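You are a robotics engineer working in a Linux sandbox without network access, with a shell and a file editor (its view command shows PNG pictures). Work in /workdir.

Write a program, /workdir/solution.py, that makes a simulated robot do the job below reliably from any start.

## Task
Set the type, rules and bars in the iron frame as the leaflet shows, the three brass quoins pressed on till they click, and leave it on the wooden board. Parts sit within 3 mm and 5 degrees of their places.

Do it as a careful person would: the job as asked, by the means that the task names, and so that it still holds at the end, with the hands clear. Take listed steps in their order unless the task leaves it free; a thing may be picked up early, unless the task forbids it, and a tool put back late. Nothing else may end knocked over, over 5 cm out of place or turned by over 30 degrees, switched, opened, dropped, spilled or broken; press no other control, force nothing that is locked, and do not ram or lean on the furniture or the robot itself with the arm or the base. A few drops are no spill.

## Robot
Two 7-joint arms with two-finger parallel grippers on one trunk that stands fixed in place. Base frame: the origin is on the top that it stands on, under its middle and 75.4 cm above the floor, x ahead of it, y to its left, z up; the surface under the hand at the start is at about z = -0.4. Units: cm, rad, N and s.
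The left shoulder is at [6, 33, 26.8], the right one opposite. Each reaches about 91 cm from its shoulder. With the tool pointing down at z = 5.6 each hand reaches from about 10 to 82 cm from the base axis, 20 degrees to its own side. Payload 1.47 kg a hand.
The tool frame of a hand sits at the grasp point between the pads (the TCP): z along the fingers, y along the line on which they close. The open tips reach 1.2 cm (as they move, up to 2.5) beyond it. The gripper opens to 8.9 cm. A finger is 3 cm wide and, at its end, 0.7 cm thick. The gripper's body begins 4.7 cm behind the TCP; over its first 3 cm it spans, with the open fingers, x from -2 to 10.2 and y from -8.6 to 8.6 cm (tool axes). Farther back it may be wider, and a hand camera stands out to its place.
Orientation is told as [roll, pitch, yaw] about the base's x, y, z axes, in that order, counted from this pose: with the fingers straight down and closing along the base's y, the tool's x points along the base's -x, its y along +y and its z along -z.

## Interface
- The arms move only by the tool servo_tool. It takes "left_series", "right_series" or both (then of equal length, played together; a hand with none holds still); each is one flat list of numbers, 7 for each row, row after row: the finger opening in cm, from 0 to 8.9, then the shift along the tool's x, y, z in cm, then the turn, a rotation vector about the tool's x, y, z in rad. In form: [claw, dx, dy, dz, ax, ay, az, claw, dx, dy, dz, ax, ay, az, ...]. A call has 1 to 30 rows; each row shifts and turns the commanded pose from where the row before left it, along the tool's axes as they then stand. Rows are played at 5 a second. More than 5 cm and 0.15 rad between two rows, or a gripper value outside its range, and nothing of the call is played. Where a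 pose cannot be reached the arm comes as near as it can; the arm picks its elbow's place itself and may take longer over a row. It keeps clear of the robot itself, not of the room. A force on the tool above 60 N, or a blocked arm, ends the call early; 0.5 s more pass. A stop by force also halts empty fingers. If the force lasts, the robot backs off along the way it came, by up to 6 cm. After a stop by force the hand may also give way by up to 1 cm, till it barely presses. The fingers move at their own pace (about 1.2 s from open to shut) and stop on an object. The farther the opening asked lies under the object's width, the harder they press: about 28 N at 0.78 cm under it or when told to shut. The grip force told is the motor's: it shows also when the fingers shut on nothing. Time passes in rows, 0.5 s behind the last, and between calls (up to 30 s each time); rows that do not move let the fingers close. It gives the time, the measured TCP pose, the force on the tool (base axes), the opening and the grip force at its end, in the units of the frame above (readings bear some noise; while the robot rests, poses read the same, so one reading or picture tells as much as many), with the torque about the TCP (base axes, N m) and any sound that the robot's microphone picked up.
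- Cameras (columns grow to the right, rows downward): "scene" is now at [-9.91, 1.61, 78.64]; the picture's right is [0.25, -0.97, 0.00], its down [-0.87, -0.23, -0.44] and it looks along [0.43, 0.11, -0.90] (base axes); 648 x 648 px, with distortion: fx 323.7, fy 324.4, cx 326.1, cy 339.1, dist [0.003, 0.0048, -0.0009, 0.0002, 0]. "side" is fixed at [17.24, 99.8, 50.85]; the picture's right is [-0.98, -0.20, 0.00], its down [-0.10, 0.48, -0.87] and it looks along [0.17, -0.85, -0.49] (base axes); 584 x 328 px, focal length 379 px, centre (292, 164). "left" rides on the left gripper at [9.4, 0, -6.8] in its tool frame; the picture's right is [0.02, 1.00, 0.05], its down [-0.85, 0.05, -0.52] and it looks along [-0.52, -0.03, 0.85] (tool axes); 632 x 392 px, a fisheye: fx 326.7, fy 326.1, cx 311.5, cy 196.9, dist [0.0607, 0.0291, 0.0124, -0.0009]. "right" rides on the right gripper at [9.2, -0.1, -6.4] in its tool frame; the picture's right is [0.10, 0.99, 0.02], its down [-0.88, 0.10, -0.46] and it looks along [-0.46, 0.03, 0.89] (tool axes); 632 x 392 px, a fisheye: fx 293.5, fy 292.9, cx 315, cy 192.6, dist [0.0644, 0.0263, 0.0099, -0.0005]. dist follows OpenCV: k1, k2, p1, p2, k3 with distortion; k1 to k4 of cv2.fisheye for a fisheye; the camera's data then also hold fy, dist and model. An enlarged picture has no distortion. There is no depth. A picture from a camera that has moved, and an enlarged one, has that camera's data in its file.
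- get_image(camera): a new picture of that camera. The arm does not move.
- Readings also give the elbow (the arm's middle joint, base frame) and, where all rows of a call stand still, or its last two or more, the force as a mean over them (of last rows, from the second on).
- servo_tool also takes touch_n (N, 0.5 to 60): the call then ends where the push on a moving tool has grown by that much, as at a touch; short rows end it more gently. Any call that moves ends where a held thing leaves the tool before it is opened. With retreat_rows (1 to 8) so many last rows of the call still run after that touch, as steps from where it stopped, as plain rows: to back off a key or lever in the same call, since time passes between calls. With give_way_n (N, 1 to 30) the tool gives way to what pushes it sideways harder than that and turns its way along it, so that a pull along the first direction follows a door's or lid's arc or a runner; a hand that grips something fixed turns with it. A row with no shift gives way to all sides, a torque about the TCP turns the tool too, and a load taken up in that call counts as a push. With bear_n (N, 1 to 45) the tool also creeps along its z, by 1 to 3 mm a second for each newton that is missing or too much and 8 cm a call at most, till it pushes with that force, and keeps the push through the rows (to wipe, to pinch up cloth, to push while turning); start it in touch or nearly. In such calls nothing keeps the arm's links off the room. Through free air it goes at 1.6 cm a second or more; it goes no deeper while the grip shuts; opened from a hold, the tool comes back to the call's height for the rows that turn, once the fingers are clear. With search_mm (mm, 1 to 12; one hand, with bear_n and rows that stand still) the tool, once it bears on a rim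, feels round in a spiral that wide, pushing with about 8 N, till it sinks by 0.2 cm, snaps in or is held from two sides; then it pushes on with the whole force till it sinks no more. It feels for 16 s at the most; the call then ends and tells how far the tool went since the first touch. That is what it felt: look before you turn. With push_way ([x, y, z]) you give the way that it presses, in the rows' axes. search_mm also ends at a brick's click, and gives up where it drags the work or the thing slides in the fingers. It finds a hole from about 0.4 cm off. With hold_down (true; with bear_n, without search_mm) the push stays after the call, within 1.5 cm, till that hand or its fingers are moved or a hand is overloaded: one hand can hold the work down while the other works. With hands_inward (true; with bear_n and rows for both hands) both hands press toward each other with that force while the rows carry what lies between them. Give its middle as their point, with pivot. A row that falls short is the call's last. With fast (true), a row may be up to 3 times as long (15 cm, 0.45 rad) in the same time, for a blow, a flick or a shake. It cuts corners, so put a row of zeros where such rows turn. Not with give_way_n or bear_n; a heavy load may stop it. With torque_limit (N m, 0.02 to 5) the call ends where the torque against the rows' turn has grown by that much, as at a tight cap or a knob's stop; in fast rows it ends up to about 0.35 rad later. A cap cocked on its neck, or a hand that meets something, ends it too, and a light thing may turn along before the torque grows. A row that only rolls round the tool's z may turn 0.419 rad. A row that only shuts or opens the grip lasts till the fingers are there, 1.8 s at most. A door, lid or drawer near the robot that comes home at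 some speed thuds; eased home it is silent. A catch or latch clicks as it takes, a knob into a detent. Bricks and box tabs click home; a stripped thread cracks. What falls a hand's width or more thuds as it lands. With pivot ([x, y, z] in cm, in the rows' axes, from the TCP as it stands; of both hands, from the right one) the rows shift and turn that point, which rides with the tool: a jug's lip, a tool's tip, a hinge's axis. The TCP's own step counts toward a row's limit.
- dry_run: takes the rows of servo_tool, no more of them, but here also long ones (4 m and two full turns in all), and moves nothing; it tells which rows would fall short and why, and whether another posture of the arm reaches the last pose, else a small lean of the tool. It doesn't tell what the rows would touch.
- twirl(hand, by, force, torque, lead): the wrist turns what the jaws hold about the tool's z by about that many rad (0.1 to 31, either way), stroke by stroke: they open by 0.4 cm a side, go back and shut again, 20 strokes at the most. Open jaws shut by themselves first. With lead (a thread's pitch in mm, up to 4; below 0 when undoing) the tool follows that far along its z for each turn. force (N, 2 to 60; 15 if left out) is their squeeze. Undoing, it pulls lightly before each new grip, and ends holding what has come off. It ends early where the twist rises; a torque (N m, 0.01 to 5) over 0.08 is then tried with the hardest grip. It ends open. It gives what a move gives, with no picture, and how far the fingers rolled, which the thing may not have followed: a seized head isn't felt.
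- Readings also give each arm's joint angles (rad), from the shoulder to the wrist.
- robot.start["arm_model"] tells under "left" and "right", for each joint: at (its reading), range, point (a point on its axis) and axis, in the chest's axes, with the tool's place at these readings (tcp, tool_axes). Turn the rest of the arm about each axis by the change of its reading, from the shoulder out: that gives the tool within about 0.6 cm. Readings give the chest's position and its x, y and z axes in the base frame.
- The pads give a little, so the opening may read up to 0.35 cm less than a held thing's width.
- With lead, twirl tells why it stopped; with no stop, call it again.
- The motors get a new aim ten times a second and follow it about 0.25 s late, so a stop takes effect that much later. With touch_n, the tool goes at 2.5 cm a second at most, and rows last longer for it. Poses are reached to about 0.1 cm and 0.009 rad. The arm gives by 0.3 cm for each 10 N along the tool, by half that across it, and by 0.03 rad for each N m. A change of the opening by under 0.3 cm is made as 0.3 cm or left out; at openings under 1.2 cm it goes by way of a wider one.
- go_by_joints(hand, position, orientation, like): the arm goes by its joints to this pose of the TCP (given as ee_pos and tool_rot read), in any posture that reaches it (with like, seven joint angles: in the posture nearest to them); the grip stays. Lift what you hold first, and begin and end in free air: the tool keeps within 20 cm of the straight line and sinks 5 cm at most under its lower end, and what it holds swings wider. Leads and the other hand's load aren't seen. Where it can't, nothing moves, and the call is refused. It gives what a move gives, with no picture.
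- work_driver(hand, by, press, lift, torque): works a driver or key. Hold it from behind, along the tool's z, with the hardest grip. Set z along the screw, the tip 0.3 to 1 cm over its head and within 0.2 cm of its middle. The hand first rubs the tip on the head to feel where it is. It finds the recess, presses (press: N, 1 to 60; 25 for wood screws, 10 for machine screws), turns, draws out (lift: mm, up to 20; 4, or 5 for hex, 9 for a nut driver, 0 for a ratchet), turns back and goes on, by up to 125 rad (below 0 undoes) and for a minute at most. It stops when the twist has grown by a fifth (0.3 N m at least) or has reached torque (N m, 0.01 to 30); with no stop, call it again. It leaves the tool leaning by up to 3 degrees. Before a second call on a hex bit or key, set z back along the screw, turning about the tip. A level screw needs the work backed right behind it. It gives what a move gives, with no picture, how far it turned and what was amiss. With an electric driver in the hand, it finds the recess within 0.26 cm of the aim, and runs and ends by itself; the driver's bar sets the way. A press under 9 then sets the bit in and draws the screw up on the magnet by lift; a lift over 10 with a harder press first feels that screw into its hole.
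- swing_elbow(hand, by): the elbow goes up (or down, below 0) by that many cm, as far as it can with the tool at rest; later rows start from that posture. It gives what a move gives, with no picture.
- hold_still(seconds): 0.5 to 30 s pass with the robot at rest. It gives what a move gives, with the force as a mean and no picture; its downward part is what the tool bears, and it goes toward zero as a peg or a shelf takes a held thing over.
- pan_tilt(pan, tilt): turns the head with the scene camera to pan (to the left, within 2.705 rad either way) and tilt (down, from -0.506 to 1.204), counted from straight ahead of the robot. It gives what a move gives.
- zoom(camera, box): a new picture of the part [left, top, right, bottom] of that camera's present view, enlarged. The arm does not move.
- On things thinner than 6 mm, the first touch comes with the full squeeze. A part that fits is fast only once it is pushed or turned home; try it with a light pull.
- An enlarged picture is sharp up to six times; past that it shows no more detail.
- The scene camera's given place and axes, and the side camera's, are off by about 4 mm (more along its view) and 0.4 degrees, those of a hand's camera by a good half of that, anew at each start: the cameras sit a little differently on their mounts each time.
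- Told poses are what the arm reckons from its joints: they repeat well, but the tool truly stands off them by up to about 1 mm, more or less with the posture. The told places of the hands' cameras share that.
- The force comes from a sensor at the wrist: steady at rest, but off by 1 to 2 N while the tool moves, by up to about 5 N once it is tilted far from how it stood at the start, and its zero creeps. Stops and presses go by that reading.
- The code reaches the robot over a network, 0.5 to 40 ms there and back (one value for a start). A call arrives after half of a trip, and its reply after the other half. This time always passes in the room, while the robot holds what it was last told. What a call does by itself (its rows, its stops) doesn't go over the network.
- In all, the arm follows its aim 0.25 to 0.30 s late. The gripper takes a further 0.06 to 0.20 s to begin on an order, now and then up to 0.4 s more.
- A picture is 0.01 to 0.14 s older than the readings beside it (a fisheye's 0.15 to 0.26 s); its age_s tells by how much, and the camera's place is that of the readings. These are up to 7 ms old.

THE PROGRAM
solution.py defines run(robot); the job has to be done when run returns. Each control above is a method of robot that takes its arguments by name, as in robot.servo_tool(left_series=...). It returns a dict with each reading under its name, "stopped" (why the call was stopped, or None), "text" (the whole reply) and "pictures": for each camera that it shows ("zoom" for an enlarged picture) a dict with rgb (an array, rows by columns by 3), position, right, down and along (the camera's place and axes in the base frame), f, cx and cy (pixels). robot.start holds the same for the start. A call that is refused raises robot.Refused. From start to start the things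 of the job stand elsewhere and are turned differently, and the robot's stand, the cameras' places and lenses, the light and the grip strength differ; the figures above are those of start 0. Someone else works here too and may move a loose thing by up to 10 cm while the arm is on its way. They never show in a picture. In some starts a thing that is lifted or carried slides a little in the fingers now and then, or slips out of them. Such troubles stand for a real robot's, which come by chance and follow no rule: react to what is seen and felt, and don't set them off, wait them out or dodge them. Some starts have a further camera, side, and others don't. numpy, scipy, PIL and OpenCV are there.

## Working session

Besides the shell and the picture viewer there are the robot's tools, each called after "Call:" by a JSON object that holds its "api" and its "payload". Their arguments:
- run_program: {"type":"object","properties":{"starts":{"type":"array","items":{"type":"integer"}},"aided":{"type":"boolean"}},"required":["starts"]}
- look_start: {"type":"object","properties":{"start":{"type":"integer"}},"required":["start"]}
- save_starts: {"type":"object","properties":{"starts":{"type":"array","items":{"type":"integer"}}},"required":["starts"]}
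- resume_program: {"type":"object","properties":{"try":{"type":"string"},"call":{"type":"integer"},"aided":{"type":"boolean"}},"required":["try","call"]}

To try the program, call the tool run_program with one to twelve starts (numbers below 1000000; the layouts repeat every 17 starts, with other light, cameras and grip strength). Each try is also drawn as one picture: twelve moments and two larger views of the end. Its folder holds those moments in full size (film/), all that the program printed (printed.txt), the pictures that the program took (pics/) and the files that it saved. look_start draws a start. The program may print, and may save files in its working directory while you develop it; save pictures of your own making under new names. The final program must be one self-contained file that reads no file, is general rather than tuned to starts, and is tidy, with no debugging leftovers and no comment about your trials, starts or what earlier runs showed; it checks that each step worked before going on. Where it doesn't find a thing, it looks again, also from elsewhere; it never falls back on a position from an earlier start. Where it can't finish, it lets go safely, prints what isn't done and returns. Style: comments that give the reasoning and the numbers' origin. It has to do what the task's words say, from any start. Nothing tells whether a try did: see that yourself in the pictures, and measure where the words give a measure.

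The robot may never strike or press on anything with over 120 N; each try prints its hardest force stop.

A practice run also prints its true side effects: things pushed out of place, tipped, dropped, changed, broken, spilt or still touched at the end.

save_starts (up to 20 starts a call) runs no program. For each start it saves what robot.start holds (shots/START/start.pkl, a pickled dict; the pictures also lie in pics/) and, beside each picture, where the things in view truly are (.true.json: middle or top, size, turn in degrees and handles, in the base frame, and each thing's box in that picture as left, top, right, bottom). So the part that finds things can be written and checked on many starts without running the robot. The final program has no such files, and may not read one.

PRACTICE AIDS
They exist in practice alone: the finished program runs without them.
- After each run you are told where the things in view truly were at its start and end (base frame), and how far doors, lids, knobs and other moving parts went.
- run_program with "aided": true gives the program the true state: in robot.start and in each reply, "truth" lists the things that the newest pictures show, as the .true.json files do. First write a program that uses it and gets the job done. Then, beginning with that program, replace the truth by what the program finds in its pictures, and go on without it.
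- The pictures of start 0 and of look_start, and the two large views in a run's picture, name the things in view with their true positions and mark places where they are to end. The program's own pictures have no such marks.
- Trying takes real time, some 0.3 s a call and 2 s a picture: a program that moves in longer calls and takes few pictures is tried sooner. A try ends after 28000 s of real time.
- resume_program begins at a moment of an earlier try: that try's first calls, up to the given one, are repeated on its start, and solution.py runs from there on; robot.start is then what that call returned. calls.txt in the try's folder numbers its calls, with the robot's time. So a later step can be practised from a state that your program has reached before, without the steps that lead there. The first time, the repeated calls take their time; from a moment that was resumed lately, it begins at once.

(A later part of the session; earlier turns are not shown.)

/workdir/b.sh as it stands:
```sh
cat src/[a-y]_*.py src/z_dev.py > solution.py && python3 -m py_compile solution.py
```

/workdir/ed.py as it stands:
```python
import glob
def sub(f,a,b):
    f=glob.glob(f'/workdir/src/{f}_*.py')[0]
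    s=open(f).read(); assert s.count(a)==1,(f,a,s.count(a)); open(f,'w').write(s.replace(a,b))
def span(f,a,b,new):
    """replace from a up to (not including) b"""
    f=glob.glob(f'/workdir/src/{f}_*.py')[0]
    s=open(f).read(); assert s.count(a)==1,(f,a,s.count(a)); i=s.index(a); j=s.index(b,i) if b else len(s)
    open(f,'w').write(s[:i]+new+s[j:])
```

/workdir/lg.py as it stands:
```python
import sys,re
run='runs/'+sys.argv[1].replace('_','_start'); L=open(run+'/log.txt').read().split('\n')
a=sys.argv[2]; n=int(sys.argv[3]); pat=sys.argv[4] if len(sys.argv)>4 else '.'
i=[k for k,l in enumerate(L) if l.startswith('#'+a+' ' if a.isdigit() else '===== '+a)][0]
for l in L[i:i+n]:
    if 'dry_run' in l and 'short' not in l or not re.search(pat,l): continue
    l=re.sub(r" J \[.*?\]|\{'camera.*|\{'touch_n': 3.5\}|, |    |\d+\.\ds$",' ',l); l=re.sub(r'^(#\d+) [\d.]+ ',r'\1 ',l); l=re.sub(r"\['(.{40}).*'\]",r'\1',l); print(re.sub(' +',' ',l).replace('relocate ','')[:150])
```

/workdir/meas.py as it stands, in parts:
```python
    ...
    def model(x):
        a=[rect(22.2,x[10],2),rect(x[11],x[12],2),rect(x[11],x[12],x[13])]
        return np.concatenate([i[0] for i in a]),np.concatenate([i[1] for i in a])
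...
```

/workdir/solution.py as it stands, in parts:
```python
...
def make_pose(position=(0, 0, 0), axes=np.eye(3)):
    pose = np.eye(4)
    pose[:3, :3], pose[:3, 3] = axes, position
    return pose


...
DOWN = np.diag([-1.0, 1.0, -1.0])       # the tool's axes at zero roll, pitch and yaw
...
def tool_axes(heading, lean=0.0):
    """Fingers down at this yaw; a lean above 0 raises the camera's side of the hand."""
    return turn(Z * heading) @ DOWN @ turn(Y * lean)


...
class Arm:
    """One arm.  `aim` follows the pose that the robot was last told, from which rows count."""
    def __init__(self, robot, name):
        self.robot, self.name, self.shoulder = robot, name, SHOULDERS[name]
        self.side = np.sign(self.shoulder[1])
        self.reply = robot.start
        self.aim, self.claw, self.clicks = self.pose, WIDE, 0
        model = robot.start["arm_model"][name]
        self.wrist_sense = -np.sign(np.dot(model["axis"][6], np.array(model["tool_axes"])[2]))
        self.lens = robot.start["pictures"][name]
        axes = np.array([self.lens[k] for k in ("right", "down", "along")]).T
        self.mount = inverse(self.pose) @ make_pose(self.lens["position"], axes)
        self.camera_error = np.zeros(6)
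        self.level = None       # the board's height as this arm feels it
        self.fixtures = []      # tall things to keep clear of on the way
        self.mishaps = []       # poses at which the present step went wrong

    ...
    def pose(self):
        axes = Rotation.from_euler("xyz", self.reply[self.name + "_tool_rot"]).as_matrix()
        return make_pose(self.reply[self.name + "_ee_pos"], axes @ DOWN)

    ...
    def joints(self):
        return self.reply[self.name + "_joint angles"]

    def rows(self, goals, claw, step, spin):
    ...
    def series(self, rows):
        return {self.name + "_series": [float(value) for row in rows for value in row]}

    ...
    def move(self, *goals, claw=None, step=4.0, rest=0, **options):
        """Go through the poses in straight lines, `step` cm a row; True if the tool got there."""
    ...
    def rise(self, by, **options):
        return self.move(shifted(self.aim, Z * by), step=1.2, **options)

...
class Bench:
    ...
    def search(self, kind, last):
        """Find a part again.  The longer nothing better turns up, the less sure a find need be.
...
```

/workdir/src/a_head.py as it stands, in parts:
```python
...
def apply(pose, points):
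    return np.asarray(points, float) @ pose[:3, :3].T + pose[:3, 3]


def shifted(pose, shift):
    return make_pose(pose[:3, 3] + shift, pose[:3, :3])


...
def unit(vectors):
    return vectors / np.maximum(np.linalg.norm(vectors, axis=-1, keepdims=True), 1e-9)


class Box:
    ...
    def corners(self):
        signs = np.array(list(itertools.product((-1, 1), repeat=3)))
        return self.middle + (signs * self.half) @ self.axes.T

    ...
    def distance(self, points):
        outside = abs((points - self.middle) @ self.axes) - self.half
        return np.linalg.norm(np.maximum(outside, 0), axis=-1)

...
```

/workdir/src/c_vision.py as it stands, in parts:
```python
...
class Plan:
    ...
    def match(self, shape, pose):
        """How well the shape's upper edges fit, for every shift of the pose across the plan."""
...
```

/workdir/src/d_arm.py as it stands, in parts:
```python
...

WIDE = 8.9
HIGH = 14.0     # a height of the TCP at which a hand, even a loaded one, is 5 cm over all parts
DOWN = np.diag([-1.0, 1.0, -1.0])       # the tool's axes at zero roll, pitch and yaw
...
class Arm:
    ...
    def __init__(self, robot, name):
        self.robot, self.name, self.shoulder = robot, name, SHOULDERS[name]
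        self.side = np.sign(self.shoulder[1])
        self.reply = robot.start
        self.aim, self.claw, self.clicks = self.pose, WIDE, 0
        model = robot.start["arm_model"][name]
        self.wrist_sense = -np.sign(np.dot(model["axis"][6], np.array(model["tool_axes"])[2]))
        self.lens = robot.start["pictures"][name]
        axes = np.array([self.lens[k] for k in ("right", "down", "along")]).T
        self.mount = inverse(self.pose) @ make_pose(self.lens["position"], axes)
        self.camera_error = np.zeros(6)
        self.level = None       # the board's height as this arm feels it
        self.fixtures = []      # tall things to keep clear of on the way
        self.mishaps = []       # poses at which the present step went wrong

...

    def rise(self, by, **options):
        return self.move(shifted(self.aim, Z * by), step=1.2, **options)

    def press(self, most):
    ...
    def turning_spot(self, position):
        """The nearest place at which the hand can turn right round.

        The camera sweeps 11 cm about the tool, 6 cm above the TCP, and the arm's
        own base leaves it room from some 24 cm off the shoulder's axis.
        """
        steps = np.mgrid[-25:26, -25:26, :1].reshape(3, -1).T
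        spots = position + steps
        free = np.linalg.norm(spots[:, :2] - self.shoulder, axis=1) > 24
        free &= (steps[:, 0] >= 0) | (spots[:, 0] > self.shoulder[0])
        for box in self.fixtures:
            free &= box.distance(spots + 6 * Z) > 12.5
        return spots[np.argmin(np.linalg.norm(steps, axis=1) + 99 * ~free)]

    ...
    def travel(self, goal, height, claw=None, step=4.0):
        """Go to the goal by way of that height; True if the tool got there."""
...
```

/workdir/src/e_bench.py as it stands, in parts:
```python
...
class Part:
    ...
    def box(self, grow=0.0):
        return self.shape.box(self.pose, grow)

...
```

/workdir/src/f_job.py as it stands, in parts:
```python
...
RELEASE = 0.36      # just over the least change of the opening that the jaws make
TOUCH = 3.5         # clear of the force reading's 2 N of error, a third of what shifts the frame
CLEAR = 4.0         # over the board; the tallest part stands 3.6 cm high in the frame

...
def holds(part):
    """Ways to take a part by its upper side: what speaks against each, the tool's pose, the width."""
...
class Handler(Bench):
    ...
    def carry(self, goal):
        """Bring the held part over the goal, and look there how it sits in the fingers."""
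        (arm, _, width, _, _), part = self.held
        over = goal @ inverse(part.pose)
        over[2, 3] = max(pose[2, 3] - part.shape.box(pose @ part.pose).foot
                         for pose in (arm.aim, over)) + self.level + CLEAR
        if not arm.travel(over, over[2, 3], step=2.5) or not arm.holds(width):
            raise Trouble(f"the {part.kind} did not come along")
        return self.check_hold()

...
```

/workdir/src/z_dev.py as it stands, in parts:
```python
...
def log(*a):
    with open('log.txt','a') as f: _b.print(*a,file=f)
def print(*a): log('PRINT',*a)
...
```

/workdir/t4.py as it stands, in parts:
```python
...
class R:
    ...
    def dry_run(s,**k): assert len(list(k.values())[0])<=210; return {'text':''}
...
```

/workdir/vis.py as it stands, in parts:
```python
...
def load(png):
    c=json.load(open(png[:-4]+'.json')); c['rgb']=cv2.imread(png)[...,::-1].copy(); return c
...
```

```bash
cd /workdir && grep -E "^#(541|545|579|57[5-7]) " runs/026_start178/log.txt | cut -c1-330; grep -l "out of reach" runs/02[0-6]*/log.txt | while read f; do echo $(dirname $f | cut -c6-) $(grep -c "out of reach" $f) $(grep "out of reach" $f | grep -v dry_run | cut -d' ' -f1 | tr '\n' ' ' | cut -c1-60); done
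```

```text
#541 dry_run  ['every row is in reach']
#545 1024.8 L [26.71, 19.22, 6.27] [-11, 0, 76] F [-0.2, 0.8, 0.2] w 8.89 0.1 J [0.4, 0.4, -1.4] {'touch_n': 3.5} ["left hand out of reach, approached as far as the arm can: row 3 (row 3: the arm would meet the robot's body; short by 0.5 cm and 0.0 rad)"] 
#575 dry_run  ['every row is in reach']
#576 1102.9 L [26.77, 19.16, 8.16] [11, 0, -104] F [-0.5, 0.2, 0.4] w 8.89 0.0 J [0.4, 0.5, 1.7]   
#577 get_image {'camera': 'left'} 
#579 1105.5 L [26.83, 19.23, 6.43] [11, 0, -104] F [-0.6, 0.4, 0.1] w 8.89 0.0 J [0.4, 0.4, 1.8] {'touch_n': 3.5} ["left hand out of reach, approached as far as the arm can: row 2 (row 2: the arm would meet the robot's body; short by 0.4 cm and 0.0 rad)"] 
020_start137 6 #558 #562 #572 #576 #612 #617
023_start153 1 #493
026_start172 1 #780
026_start178 6 #296 #300 #302 #304 #545 #579
026_start180 1 #834
026_start184 2 #672 #962
```

```bash
cd /workdir && for x in 020_start137:558 020_start137:572 023_start153:493 026_start172:780 026_start178:296 026_start178:302 026_start180:834 026_start184:672 026_start184:962; do grep -E "^#${x#*:} " runs/${x%:*}/log.txt | sed -E 's/F \[[^]]*\]//; s/hand out of reach, approached as far as the arm can//; s/\{.*\}//' | cut -c1-230; done; python3 - <<'E'
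import pickle,numpy as np
m=pickle.load(open('/workdir/shots/0/start.pkl','rb'))['arm_model']['left']
print(np.round(m['range'],2).tolist()); print(m['point'],m['tcp'])
E
```

```text
#558 955.0 R [23.91, -18.46, 6.84] [-18, 0, 179]  w 8.87 0.0 J [1.1, -1.2, 1.0]  ["right : row 14 (row 14: the arm would meet the robot's body; short by 2.3 cm and 0.0 rad)"] 
#572 981.4 R [23.78, -20.05, 6.87] [-18, 0, 179]  w 8.87 0.0 J [1.1, -1.3, 1.0]  ["right : row 13 (row 13: the arm would meet the robot's body; short by 1.1 cm and 0.0 rad)"] 
#493 899.6 L [12.11, 42.21, 3.56] [0, -14, -104]  w 5.36 0.0 J [-0.4, -1.5, 1.1]  ["left : row 6 (row 6: the arm would meet the robot's body; short by 0.3 cm and 0.0 rad)"] 
#780 1458.1 L [16.73, 21.31, 5.53] [0, 14, 14]  w 3.77 0.0 J [0.4, 0.4, -2.7]  ["left : row 5 (row 5: the arm would meet the robot's body; short by 0.4 cm and 0.0 rad)"] 
#296 701.9 R [64.72, 4.66, 18.46] [-1, -10, 132]  w 5.5 4.0 J [-2.5, 2.4, 1.3]  ['right : row 15 (row 15: the arm is stretched; short by 3.8 cm and 0.035 rad)'] 
#302 705.9 R [63.4, 6.67, 20.34] [-3, -9, 144]  w 5.54 3.4 J [-2.5, 2.4, 1.1]  ['right : row 1 (row 1: the arm is stretched; short by 3.0 cm and 0.0 rad)'] 
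#834 1400.8 L [21.74, 20.6, 5.78] [0, 0, -126]  w 2.4 0.1 J [0.4, 0.4, 1.4]  ["left : row 3 (row 3: the arm would meet the robot's body; short by 0.4 cm and 0.0 rad)"] 
#672 1187.9 L [25.6, 28.3, 5.56] [0, 0, -45]  w 4.2 27.4 J [-0.0, 0.4, 2.3]  ["left : row 2 (row 2: the arm would meet the robot's body; short by 0.3 cm and 0.0 rad)"] 
#962 1709.6 L [25.58, 28.77, 7.04] [0, -14, -90]  w 1.36 19.4 J [-0.1, 0.2, 1.2]  ["left : row 3 (row 3: the arm would meet the robot's body; short by 0.4 cm and 0.0 rad)"] 
[[-3.05, 3.05], [-2.02, 2.06], [-3.05, 3.05], [-0.05, 3.16], [-3.05, 3.05], [-1.66, 3.11], [-3.05, 3.05]]
[[6.0, 33.0, 0.0], [6.0, 33.0, 0.0], [2.22, 26.59, 28.34], [7.09, 28.27, 29.37], [38.95, 41.55, 22.93], [38.95, 41.55, 22.93], [45.85, 44.75, 13.23]] [45.85, 44.75, -1.75]
```

```bash
cd /workdir && cat src/[a-d]_*.py > solution.py && cat >> solution.py <<'E'

def run(robot):
    arm=Arm(robot,'left')
    def say(t): 
        m=re.search(r'row \d+ \(row.*',arm.reply['text']); print(t,arm.pose[2,3].round(1),np.round(arm.joints,2)[:5].tolist(),m.group(0)[:7] if m else '',bool(arm.reply['stopped']))
    def dry(goal,step):
        t=robot.dry_run(**arm.series(arm.rows([goal],5,step,9)))['text']; return 'short' if 'fall short' in t else 'ok'
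    for x,y,h,j1,j7 in ((25.6,28.3,-45,0,2.3),(21.74,20.6,-126,.4,1.4)):
        P=lambda z: make_pose((x,y,z),tool_axes(np.radians(h)))
        for mode in ('touch','long'):
            arm.reply=robot.go_by_joints(hand='left',position=[x,y,14],orientation=[0,0,float(np.radians(h))],like=[j1,-.3,.4,2.9,0,.5,j7]); arm.aim=arm.pose
            arm.move(P(8),step=1.5); say('at')
            print('dry',dry(P(4.3),99),dry(P(4.3),1),dry(P(4.3),.4))
            for k in range(3):
                ok=arm.move(P(4.3),step=.5,touch_n=3.5) if mode=='touch' else arm.move(P(4.3),step=4); say(mode)
                if ok: break
            arm.move(P(14))
E
```

```text
(no output)
```

Call:
{"api": "run_program", "payload": {"starts": [184]}}

```text
start 184: the program ran to its end; ended at 31 s after 28 calls; force stops 0; side effects: none; picture: runs/028_start184/film.png
truly, at the start (base frame, cm): iron frame middle [29.8, -1.7, 1.2], turned -83.0 degrees; wooden board top [31.7, -1.4, -0.7], turned -83.0 degrees; wooden rule middle [45.0, -22.0, 1.3], turned 107.0 degrees; star ornament middle [28.3, 21.9, 1.3], turned -74.0 degrees; wood letter n middle [34.5, 34.5, 1.3], turned 116.0 degrees; wood letter e middle [19.0, 25.6, 1.3], turned 85.0 degrees; wood letter p middle [20.8, 31.0, 1.3], turned -24.0 degrees; wood letter o middle [43.5, 3.9, 1.3], turned -140.0 degrees; star ornament middle [22.9, 19.5, 1.3], turned 65.0 degrees; wooden rule middle [40.1, -23.5, 1.3], turned 90.0 degrees; wood letter o middle [35.0, 26.5, 1.3], turned 71.0 degrees; wood letter i middle [21.8, 13.5, 1.3], turned -83.0 degrees; wood letter d middle [39.1, 13.7, 1.3], turned 144.0 degrees; wood letter u middle [26.0, 33.4, 1.3], turned -152.0 degrees; wood letter t middle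 [28.7, 27.9, 1.3], turned 11.0 degrees; wood letter s middle [37.3, 19.8, 1.3], turned -33.0 degrees
truly, at the end (base frame, cm): iron frame middle [29.8, -1.7, 1.2], turned -83.0 degrees; wooden board top [31.7, -1.4, -0.7], turned -83.0 degrees; wooden rule middle [45.0, -22.0, 1.3], turned 107.0 degrees; star ornament middle [28.3, 21.9, 1.3], turned -74.0 degrees; wood letter n middle [34.5, 34.5, 1.3], turned 116.0 degrees; wood letter e middle [19.0, 25.6, 1.3], turned 85.0 degrees; wood letter p middle [20.8, 31.0, 1.3], turned -24.0 degrees; wood letter o middle [43.5, 3.9, 1.3], turned -140.0 degrees; star ornament middle [22.9, 19.5, 1.3], turned 65.0 degrees; wooden rule middle [40.1, -23.5, 1.3], turned 90.0 degrees; wood letter o middle [35.0, 26.5, 1.3], turned 71.0 degrees; wood letter i middle [21.8, 13.5, 1.3], turned -83.0 degrees; wood letter d middle [39.1, 13.7, 1.3], turned 144.0 degrees; wood letter u middle [26.0, 33.4, 1.3], turned -152.0 degrees; wood letter t middle [28.7, 27.9, 1.3], turned 11.0 degrees; wood letter s middle [37.3, 19.8, 1.3], turned -33.0 degrees
at 8.1 [0.02, -0.83, 0.34, 3.13, 0.33]  False
dry ok ok ok
touch 4.4 [0.57, -0.65, -0.57, 3.16, -0.59]  False
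at 7.9 [0.02, -0.82, 0.33, 3.14, 0.33]  False
dry ok ok ok
long 4.3 [0.57, -0.63, -0.57, 3.16, -0.58]  False
at 8.0 [0.57, -0.82, 0.14, 3.14, 0.14]  False
dry ok ok ok
touch 4.3 [1.48, -1.1, -1.24, 3.09, -1.22]  False
at 8.0 [0.58, -0.82, 0.15, 3.14, 0.14]  False
dry ok ok ok
long 4.3 [1.36, -0.87, -1.07, 3.1, -1.04]  False
```

```bash
cd /workdir && cat > t18.py <<'E'
import re,glob,numpy as np,collections
from scipy.spatial.transform import Rotation as R
H=collections.defaultdict(list)
for f in glob.glob('runs/02[0-6]*/log.txt'):
    last={}
    for l in open(f):
        m=re.match(r'#(\d+) [\d.]+ ([LR]) (\[.*?\]) (\[.*?\]) .* J (\[.*?\])',l)
        if not m: continue
        a=m[2]; p,o,j=(np.array(eval(m[k])) for k in (3,4,5))
        w=p+R.from_euler('xyz',o,degrees=True).apply([0,0,24.7]); r=np.hypot(w[0]-6,abs(w[1])-33)
        if 'touch_n' in l and r<22 and a in last and last[a][0]-p[2]>.5: H[a,int(r//3)*3].append((last[a][1],j[1],'reach' in l))
        last[a]=p[2],j[1]
for k in sorted(H): print(k,' '.join('%.1f>%.1f%s'%(a,b,'!'*c) for a,b,c in sorted(H[k])))
E
python3 t18.py | cut -c1-700
```

```text
('L', 12) 0.4>0.3
('L', 15) -1.2>-1.6 -1.2>-1.6 -1.2>-1.6 -1.2>-1.5 -1.2>-1.5! -1.2>-1.4 -1.1>-1.6 -1.1>-1.4 -1.1>-1.3 -1.0>-1.3 -1.0>-1.3 -1.0>-1.3 -1.0>-1.3 -1.0>-1.3 -1.0>-1.3 -0.9>-1.3 -0.8>-1.2 -0.8>-1.2 0.7>0.7
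('L', 18) -1.4>-1.6 -1.3>-1.8 -1.2>-1.3 -1.1>-1.4 -1.0>-1.3 -1.0>-1.2 -1.0>-1.2 -0.9>-1.2 -0.9>-1.2 -0.9>-1.0 -0.8>-1.1 -0.8>-1.1 -0.8>-1.1 -0.8>-1.1 -0.8>-0.9 -0.7>-1.2 -0.7>-1.2 -0.7>-0.8 -0.7>-0.8 -0.6>-1.1 -0.6>-0.9 -0.6>-0.8 -0.6>-0.7 -0.6>-0.7 -0.6>-0.6 -0.6>-0.6 -0.6>-0.6 -0.5>-0.8 -0.5>-0.8 -0.5>-0.6 -0.4>-1.0 -0.4>-0.4 -0.3>-0.7 -0.3>-0.7 -0.3>-0.3 -0.2>-0.6 -0.2>-0.5 -0.2>-0.4 -0.2>-0.4 -0.2>-0.2 -0.2>-0.2 -0.2>0.0 -0.1>-0.5 -0.1>-0.5 -0.1>-0.2 -0.1>-0.2 -0.1>-0.2 -0.1>-0.1 -0.0>-0.5 -0.0>0.3 0.0>0.4 0.1>-1.3 0.1>0.1 0.1>0.1 0.1>0.1 0.1>0.4! 0.2>-1.2 0.2>0.2 0.3>0.3 0.3>0.3 0.3>0.4 0.4>-1.2 0.4>-1.1 0.4>0.4 0.4>0.4! 0.4>0.4! 0.4>0.4! 0.4>0.4! 0.5>-1.3 0.5>-0.7 0.5>0.2! 0.5>0.4 0.5>
('L', 21) -0.7>-0.8 -0.5>-0.6 -0.5>-0.6 -0.5>-0.5 -0.3>-0.3 -0.3>-0.3 -0.2>-0.2 -0.2>-0.2 -0.2>-0.0 -0.1>-0.1 -0.1>-0.1 -0.1>0.2 0.1>0.1 0.1>0.2 0.1>0.3 0.1>0.3 0.2>0.2 0.2>0.2 0.2>0.2 0.2>0.2 0.3>0.3 0.3>0.3 0.3>0.4 0.4>0.4 0.4>0.5 0.6>0.5 0.6>0.5 0.6>0.6
('R', 15) -1.1>-1.4 -1.1>-1.3 -1.0>-1.4 -0.9>-1.3 -0.9>-1.2 -0.6>-1.1
('R', 18) -1.3>-1.5 -1.3>-1.5 -1.1>-1.3 -1.1>-1.2 -1.0>-1.2 -0.9>-1.2 -0.8>-1.3 -0.8>-1.1 -0.7>-1.3 -0.7>-1.2 -0.7>-0.8 -0.7>-0.7 -0.7>-0.7 -0.6>-0.9 -0.6>-0.8 -0.4>-0.5 -0.4>-0.5 -0.4>-0.4 -0.4>-0.4 -0.4>-0.4 -0.4>-0.4 -0.4>-0.4 -0.3>-0.4 -0.3>-0.3 -0.2>-0.4 -0.2>-0.2 -0.1>-0.6 -0.1>-0.0 0.0>-1.2 -0.0>-0.3 -0.0>-0.0 0.1>0.1 0.1>0.1 0.1>0.1 0.1>0.4 0.2>-0.4 0.2>0.3 0.3>-1.1 0.4>0.4 0.5>0.5 2.1>2.1
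('R', 21) -0.9>-1.0 -0.7>-0.7 -0.7>-0.6 -0.6>-0.7 -0.6>-0.7 -0.5>-0.5 -0.4>-0.5 -0.4>-0.5 -0.4>-0.4 -0.2>-0.2 -0.2>-0.2 -0.2>-0.2 -0.1>-0.1 0.0>0.0 -0.0>-0.0 0.1>0.0 0.1>0.1 0.1>0.1 0.2>0.1 0.2>0.2 0.2>0.3 0.3>0.3 0.3>0.3 0.3>0.3 0.3>0.3 0.3>0.4 0.4>-0.5 0.6>0.5 0.7>0.6
```

```bash
cd /workdir && cat src/[a-d]_*.py > solution.py && cat >> solution.py <<'E'

def run(robot):
    arm=Arm(robot,'left')
    for x,y,r,h,j1,j7 in ((26.71,19.22,-11,76,.4,-1.4),(25.6,28.3,0,-45,0,2.3),(21.74,20.6,0,-126,.4,1.4)):
        e=np.radians([r,0,h]); P=lambda z: make_pose((x,y,z),Rotation.from_euler('xyz',e).as_matrix()@DOWN)
        for j3,z0 in ((.7,7),(.9,6.6),(1.1,7.3),(.8,6.2)):
            arm.reply=robot.go_by_joints(hand='left',position=[x,y,12],orientation=e.tolist(),like=[j1-.3,-.8,j3,2.9,j3,.5,j7]); arm.aim=arm.pose
            arm.move(P(8),step=1.5); arm.move(P(z0),rest=2); o=['%.1f'%arm.joints[2]]
            for k in range(4):
                ok=arm.move(P(4.6),step=.5,touch_n=3.5); o.append('z%.1f j%.1f %s'%(arm.pose[2,3],arm.joints[2],'ST'*bool(arm.reply['stopped'])))
                if ok: break
            print(*o); arm.move(P(12))
E
```

```text
(no output)
```

Call:
{"api": "resume_program", "payload": {"try": "028_start184", "call": 0}}

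```text
refused: call: 1 to 28 in that try
```

```bash
cd /workdir && python3 - <<'E'
s=open('solution.py').read()
s=s.replace('''        model = robot.start["arm_model"][name]
        self.wrist_sense = -np.sign(np.dot(model["axis"][6], np.array(model["tool_axes"])[2]))
        self.lens = robot.start["pictures"][name]
''','        return\n')
open('solution.py','w').write(s)
E
```

```text
(no output)
```

Call:
{"api": "resume_program", "payload": {"try": "028_start184", "call": 1}}

```text
start 184: the program crashed; ended at 27 s after 14 calls; force stops 0; side effects: none; picture: runs/029_start184/film.png
truly, at the start (base frame, cm): iron frame middle [29.8, -1.7, 1.2], turned -83.0 degrees; wooden board top [31.7, -1.4, -0.7], turned -83.0 degrees; wooden rule middle [45.0, -22.0, 1.3], turned 107.0 degrees; star ornament middle [28.3, 21.9, 1.3], turned -74.0 degrees; wood letter n middle [34.5, 34.5, 1.3], turned 116.0 degrees; wood letter e middle [19.0, 25.6, 1.3], turned 85.0 degrees; wood letter p middle [20.8, 31.0, 1.3], turned -24.0 degrees; wood letter o middle [43.5, 3.9, 1.3], turned -140.0 degrees; star ornament middle [22.9, 19.5, 1.3], turned 65.0 degrees; wooden rule middle [40.1, -23.5, 1.3], turned 90.0 degrees; wood letter o middle [35.0, 26.5, 1.3], turned 71.0 degrees; wood letter i middle [21.8, 13.5, 1.3], turned -83.0 degrees; wood letter d middle [39.1, 13.7, 1.3], turned 144.0 degrees; wood letter u middle [26.0, 33.4, 1.3], turned -152.0 degrees; wood letter t middle [28.7, 27.9, 1.3], turned 11.0 degrees; wood letter s middle [37.3, 19.8, 1.3], turned -33.0 degrees
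truly, at the end (base frame, cm): iron frame middle [29.8, -1.7, 1.2], turned -83.0 degrees; wooden board top [31.7, -1.4, -0.7], turned -83.0 degrees; wooden rule middle [45.0, -22.0, 1.3], turned 107.0 degrees; star ornament middle [28.3, 21.9, 1.3], turned -74.0 degrees; wood letter n middle [34.5, 34.5, 1.3], turned 116.0 degrees; wood letter e middle [19.0, 25.6, 1.3], turned 85.0 degrees; wood letter p middle [20.8, 31.0, 1.3], turned -24.0 degrees; wood letter o middle [43.5, 3.9, 1.3], turned -140.0 degrees; star ornament middle [22.9, 19.5, 1.3], turned 65.0 degrees; wooden rule middle [40.1, -23.5, 1.3], turned 90.0 degrees; wood letter o middle [35.0, 26.5, 1.3], turned 71.0 degrees; wood letter i middle [21.8, 13.5, 1.3], turned -83.0 degrees; wood letter d middle [39.1, 13.7, 1.3], turned 144.0 degrees; wood letter u middle [26.0, 33.4, 1.3], turned -152.0 degrees; wood letter t middle [28.7, 27.9, 1.3], turned 11.0 degrees; wood letter s middle [37.3, 19.8, 1.3], turned -33.0 degrees
0.5 z4.6 j-1.1 
0.4 z5.6 j0.4  z5.6 j0.4  z5.6 j0.4  z5.6 j0.4 
Traceback (most recent call last):
  File "solution.py", line 992, in run
    arm.reply=robot.go_by_joints(hand='left',position=[x,y,12],orientation=e.tolist(),like=[j1-.3,-.8,j3,2.9,j3,.5,j7]); arm.aim=arm.pose
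              ~~~~~~~~~~~~~~~~~~^^^^^^^^^^^^^^^^^^^^^^^^^^^^^^^^^^^^^^^^^^^^^^^^^^^^^^^^^^^^^^^^^^^^^^^^^^^^^^^^^^^^^^^
Refused: it found no way there; nothing moved
```

```bash
cd /workdir && python3 - <<'E'
s=open('solution.py').read()
s=s[:s.index('def run(robot)')]+'''
def run(robot):
    arm=Arm(robot,'left')
    for x,y,r,h,j1,j7 in ((26.71,19.22,-11,76,.4,-1.4),(25.6,28.3,0,-45,0,2.3),(21.74,20.6,0,-126,.4,1.4)):
        e=np.radians([r,0,h]); P=lambda z: make_pose((x,y,z),Rotation.from_euler('xyz',e).as_matrix()@DOWN)
        for j3,z0 in ((.9,6.6),(.7,6.7),(.8,7.2),(.8,7.7),(.6,6.9)):
            try: arm.reply=robot.go_by_joints(hand='left',position=[x,y,12],orientation=e.tolist(),like=[j1-.3,-.8,j3,2.9,j3,.5,j7]); arm.aim=arm.pose
            except robot.Refused: continue
            arm.move(P(8),step=1.5); arm.move(P(z0),rest=2); o=['%.1f'%arm.joints[2]]
            for k in range(4):
                if k>1: arm.rise(k-1)
                ok=arm.move(P(4.6),step=4.9 if k else .5,touch_n=3.5); o.append('z%.1f j%.1f %s'%(arm.pose[2,3],arm.joints[2],'ST'*bool(arm.reply['stopped'])))
                if ok: break
            print(*o); arm.move(P(12))
'''
open('solution.py','w').write(s)
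E
```

```text
(no output)
```

Call:
{"api": "resume_program", "payload": {"try": "028_start184", "call": 1}}

```text
start 184: the program ran to its end; ended at 137 s after 83 calls; force stops 0; side effects: none; picture: runs/030_start184/film.png
truly, at the start (base frame, cm): iron frame middle [29.8, -1.7, 1.2], turned -83.0 degrees; wooden board top [31.7, -1.4, -0.7], turned -83.0 degrees; wooden rule middle [45.0, -22.0, 1.3], turned 107.0 degrees; star ornament middle [28.3, 21.9, 1.3], turned -74.0 degrees; wood letter n middle [34.5, 34.5, 1.3], turned 116.0 degrees; wood letter e middle [19.0, 25.6, 1.3], turned 85.0 degrees; wood letter p middle [20.8, 31.0, 1.3], turned -24.0 degrees; wood letter o middle [43.5, 3.9, 1.3], turned -140.0 degrees; star ornament middle [22.9, 19.5, 1.3], turned 65.0 degrees; wooden rule middle [40.1, -23.5, 1.3], turned 90.0 degrees; wood letter o middle [35.0, 26.5, 1.3], turned 71.0 degrees; wood letter i middle [21.8, 13.5, 1.3], turned -83.0 degrees; wood letter d middle [39.1, 13.7, 1.3], turned 144.0 degrees; wood letter u middle [26.0, 33.4, 1.3], turned -152.0 degrees; wood letter t middle [28.7, 27.9, 1.3], turned 11.0 degrees; wood letter s middle [37.3, 19.8, 1.3], turned -33.0 degrees
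truly, at the end (base frame, cm): iron frame middle [29.8, -1.7, 1.2], turned -83.0 degrees; wooden board top [31.7, -1.4, -0.7], turned -83.0 degrees; wooden rule middle [45.0, -22.0, 1.3], turned 107.0 degrees; star ornament middle [28.3, 21.9, 1.3], turned -74.0 degrees; wood letter n middle [34.5, 34.5, 1.3], turned 116.0 degrees; wood letter e middle [19.0, 25.6, 1.3], turned 85.0 degrees; wood letter p middle [20.8, 31.0, 1.3], turned -24.0 degrees; wood letter o middle [43.5, 3.9, 1.3], turned -140.0 degrees; star ornament middle [22.9, 19.5, 1.3], turned 65.0 degrees; wooden rule middle [40.1, -23.5, 1.3], turned 90.0 degrees; wood letter o middle [35.0, 26.5, 1.3], turned 71.0 degrees; wood letter i middle [21.8, 13.5, 1.3], turned -83.0 degrees; wood letter d middle [39.1, 13.7, 1.3], turned 144.0 degrees; wood letter u middle [26.0, 33.4, 1.3], turned -152.0 degrees; wood letter t middle [28.7, 27.9, 1.3], turned 11.0 degrees; wood letter s middle [37.3, 19.8, 1.3], turned -33.0 degrees
0.4 z4.7 j-1.0 
0.4 z4.7 j-1.1 
0.4 z4.7 j-1.1 
0.5 z4.7 j-1.1 
0.4 z4.7 j-1.1 
0.4 z4.6 j-0.5 
0.4 z4.5 j-0.5 
0.4 z4.6 j-0.5 
0.4 z4.6 j-0.5 
0.4 z4.6 j-0.5 
0.4 z5.8 j0.4  z5.9 j0.4  z6.0 j0.4  z4.6 j-1.2 
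0.2 z5.9 j0.4  z5.9 j0.4  z4.6 j-0.6 
0.4 z4.7 j-0.6 
0.4 z4.6 j-0.6 
0.1 z4.6 j-0.6
```

```bash
cd /workdir && cat > e1.py <<'E'
from ed import *
import re
for f in ('src/e_bench.py','src/f_job.py','src/g_job.py'):
    s=open(f).read(); s=re.sub(r'\.move\((.*), touch_n=(TOUCH|3)\)',r'.feel(\1)',s); open(f,'w').write(s)
T='''TOUCH = 3.5         # clear of the force reading's 2 N of error, a third of what shifts the frame
'''
sub('f',T,'')
sub('d','WIDE = 8.9\n','WIDE = 8.9\n'+T.replace('3.5    ','3.5'))
sub('d','''    def rise(self, by, **options):
        return self.move(shifted(self.aim, Z * by), step=1.2, **options)
''','''    def feel(self, *goals, step, claw=None):
        """Like move, but it ends at a touch.

        Such a call also ends at a row that falls just short, where one that asks
        over half a centimetre more makes the folded arm swing its elbow round.
        """
        arrived = self.move(*goals, claw=claw, step=step, touch_n=TOUCH)
        if not arrived and not self.reply["stopped"] and "out of reach" in self.reply["text"]:
            self.move(shifted(self.aim, 0.7 * unit((goals[-1] - self.aim)[:3, 3])))
            arrived = self.move(goals[-1], step=np.min(step), touch_n=TOUCH)
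        return arrived

    def rise(self, by):
        return self.move(shifted(self.aim, Z * by), step=1.2)
''')
sub('d','''        self.mishaps = []       # poses''','''        self.load = 0.0         # how far from the tool's axis the part that it carries stands out
        self.mishaps = []       # poses''')
sub('d','''            free &= box.distance(spots + 6 * Z) > 12.5
''','''            free &= (box.distance(spots + 6 * Z) > 12.5) & (box.distance(spots - 2 * Z) > self.load)
''')
sub('f','''        if not arm.travel(over, over[2, 3], step=2.5) or not arm.holds(width):
''','''        arm.load = np.linalg.norm(part.box().corners()[:, :2], axis=1).max()
        arrived = arm.travel(over, over[2, 3], step=2.5)
        arm.load = 0.0
        if not arrived or not arm.holds(width):
''')
E
python3 e1.py; grep -n "touch_n\|\.feel(" src/[d-g]*.py | cut -c1-140; python3 lg.py 026_175 660 40 | grep -v "frame (" | cut -c1-105 | tail -24
```

```text
src/d_arm.py:128:        arrived = self.move(*goals, claw=claw, step=step, touch_n=TOUCH)
src/d_arm.py:131:            arrived = self.move(goals[-1], step=np.min(step), touch_n=TOUCH)
src/e_bench.py:365:        if arm.feel(shifted(floor, Z), shifted(floor, -1.5 * Z), step=(0.45, 0.12)):
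src/f_job.py:134:        if not arm.feel(start, grasp.pose, claw=grasp.opening, step=0.5):
src/f_job.py:183:        arm.feel(shifted(down, Z * 0.4), shifted(down, -Z * 0.5), step=(0.5, 0.15))
src/f_job.py:243:        taker.feel(pose @ make_pose(-6 * Z), pose, step=0.5)
src/f_job.py:287:        if not arm.feel(shifted(top, Z * (box.middle[2] - box.top)), step=0.15):
src/f_job.py:341:            arm.feel(shifted(arm.aim, Z * (self.level - arm.aim[2, 3])), step=0.3)
src/g_job.py:48:            arm.feel(end, step=0.15)
src/g_job.py:127:            arm.feel(start, step=0.5)
src/g_job.py:134:        arm.feel(shifted(end, -0.4 * way), end, step=(0.35, 0.15))
src/g_job.py:154:        arm.feel(tool, step=0.2)
src/g_job.py:163:        arm.feel(out, shifted(end, -0.3 * way), end, step=(0.3, 0.3, 0.12))
src/g_job.py:209:            arm.feel(shifted(seat, offset - Z * 0.2), step=0.2)
src/g_job.py:227:                if arm.feel(shifted(knob, -Z * 0.4), step=0.15):
#669 L [20.5 18.28 6.91] [0 0 0] F [0.3 0.3 -0.1] w 1.25 22.2 
#670 L [20.52 18.28 4.12] [0 0 0] F [0.2 0.4 0.9] w 1.25 21.4 ["stopped in row 10 (left hand): the force 
#671 L [20.52 18.29 4.11] [0 0 0] F [0.5 0.1 0.0] w 2.44 0.1 
#672 L [20.49 18.29 7.61] [0 0 0] F [0.5 0.3 -0.3] w 2.44 0.1 
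===== short bar 2
 choose_grasp left h-0 tilt0 w1.2 o2.40 (24.42 18.26 0.41 y179.9 t0) 
#675 L [20.53 18.27 9.91] [0 0 0] F [0.5 0.3 -0.1] w 2.44 0.0 
#676 get_image 
 short bar (25.14 18.21 0.41 y179.8 t0) 0.79 d0.72 
 choose_grasp left h-0 tilt0 w1.2 o2.40 (25.14 18.21 0.41 y179.8 t0) 
#678 L [21.25 18.24 6.94] [0 0 0] F [0.2 0.2 0.3] w 2.44 0.0 
#679 get_image 
 short bar (25.12 18.20 0.41 y179.3 t0) 0.79 d0.02 
 choose_grasp left h-1 tilt0 w1.2 o2.40 (25.12 18.20 0.41 y179.3 t0) 
#680 L [21.21 18.25 3.93] [0 0 -1] F [0.5 0.5 0.1] w 2.44 0.1 
#681 L [21.21 18.25 3.92] [0 0 -1] F [0.4 0.7 0.1] w 1.19 18.8 
#682 L [24.77 -15.45 7.86] [0 0 1] F [0.3 0.3 -0.3] w 1.19 18.5 
#683 get_image 
 INHAND short bar 0.0 0 0.73
#684 L [25.85 -14.95 9.52] [0 10 1] F [0.4 0.2 0.0] w 1.19 18.5 
#685 L [25.88 -14.96 6.59] [0 10 1] F [0.2 0.7 1.3] w 1.19 18.9 ["stopped in row 12 (left hand): the forc
#686 L [24.69 -15.38 9.55] [0 0 1] F [0.4 0.4 -0.1] w 1.19 19.1 
#687 get_image 
 INHAND short bar -0.01 0 0.8
```

```bash
cd /workdir; sh b.sh; python3 -m pyflakes solution.py 2>&1 | head -5; python3 -c "import ast;ast.parse(open('solution.py').read())"
```

```text
python3.13: No module named pyflakes
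```

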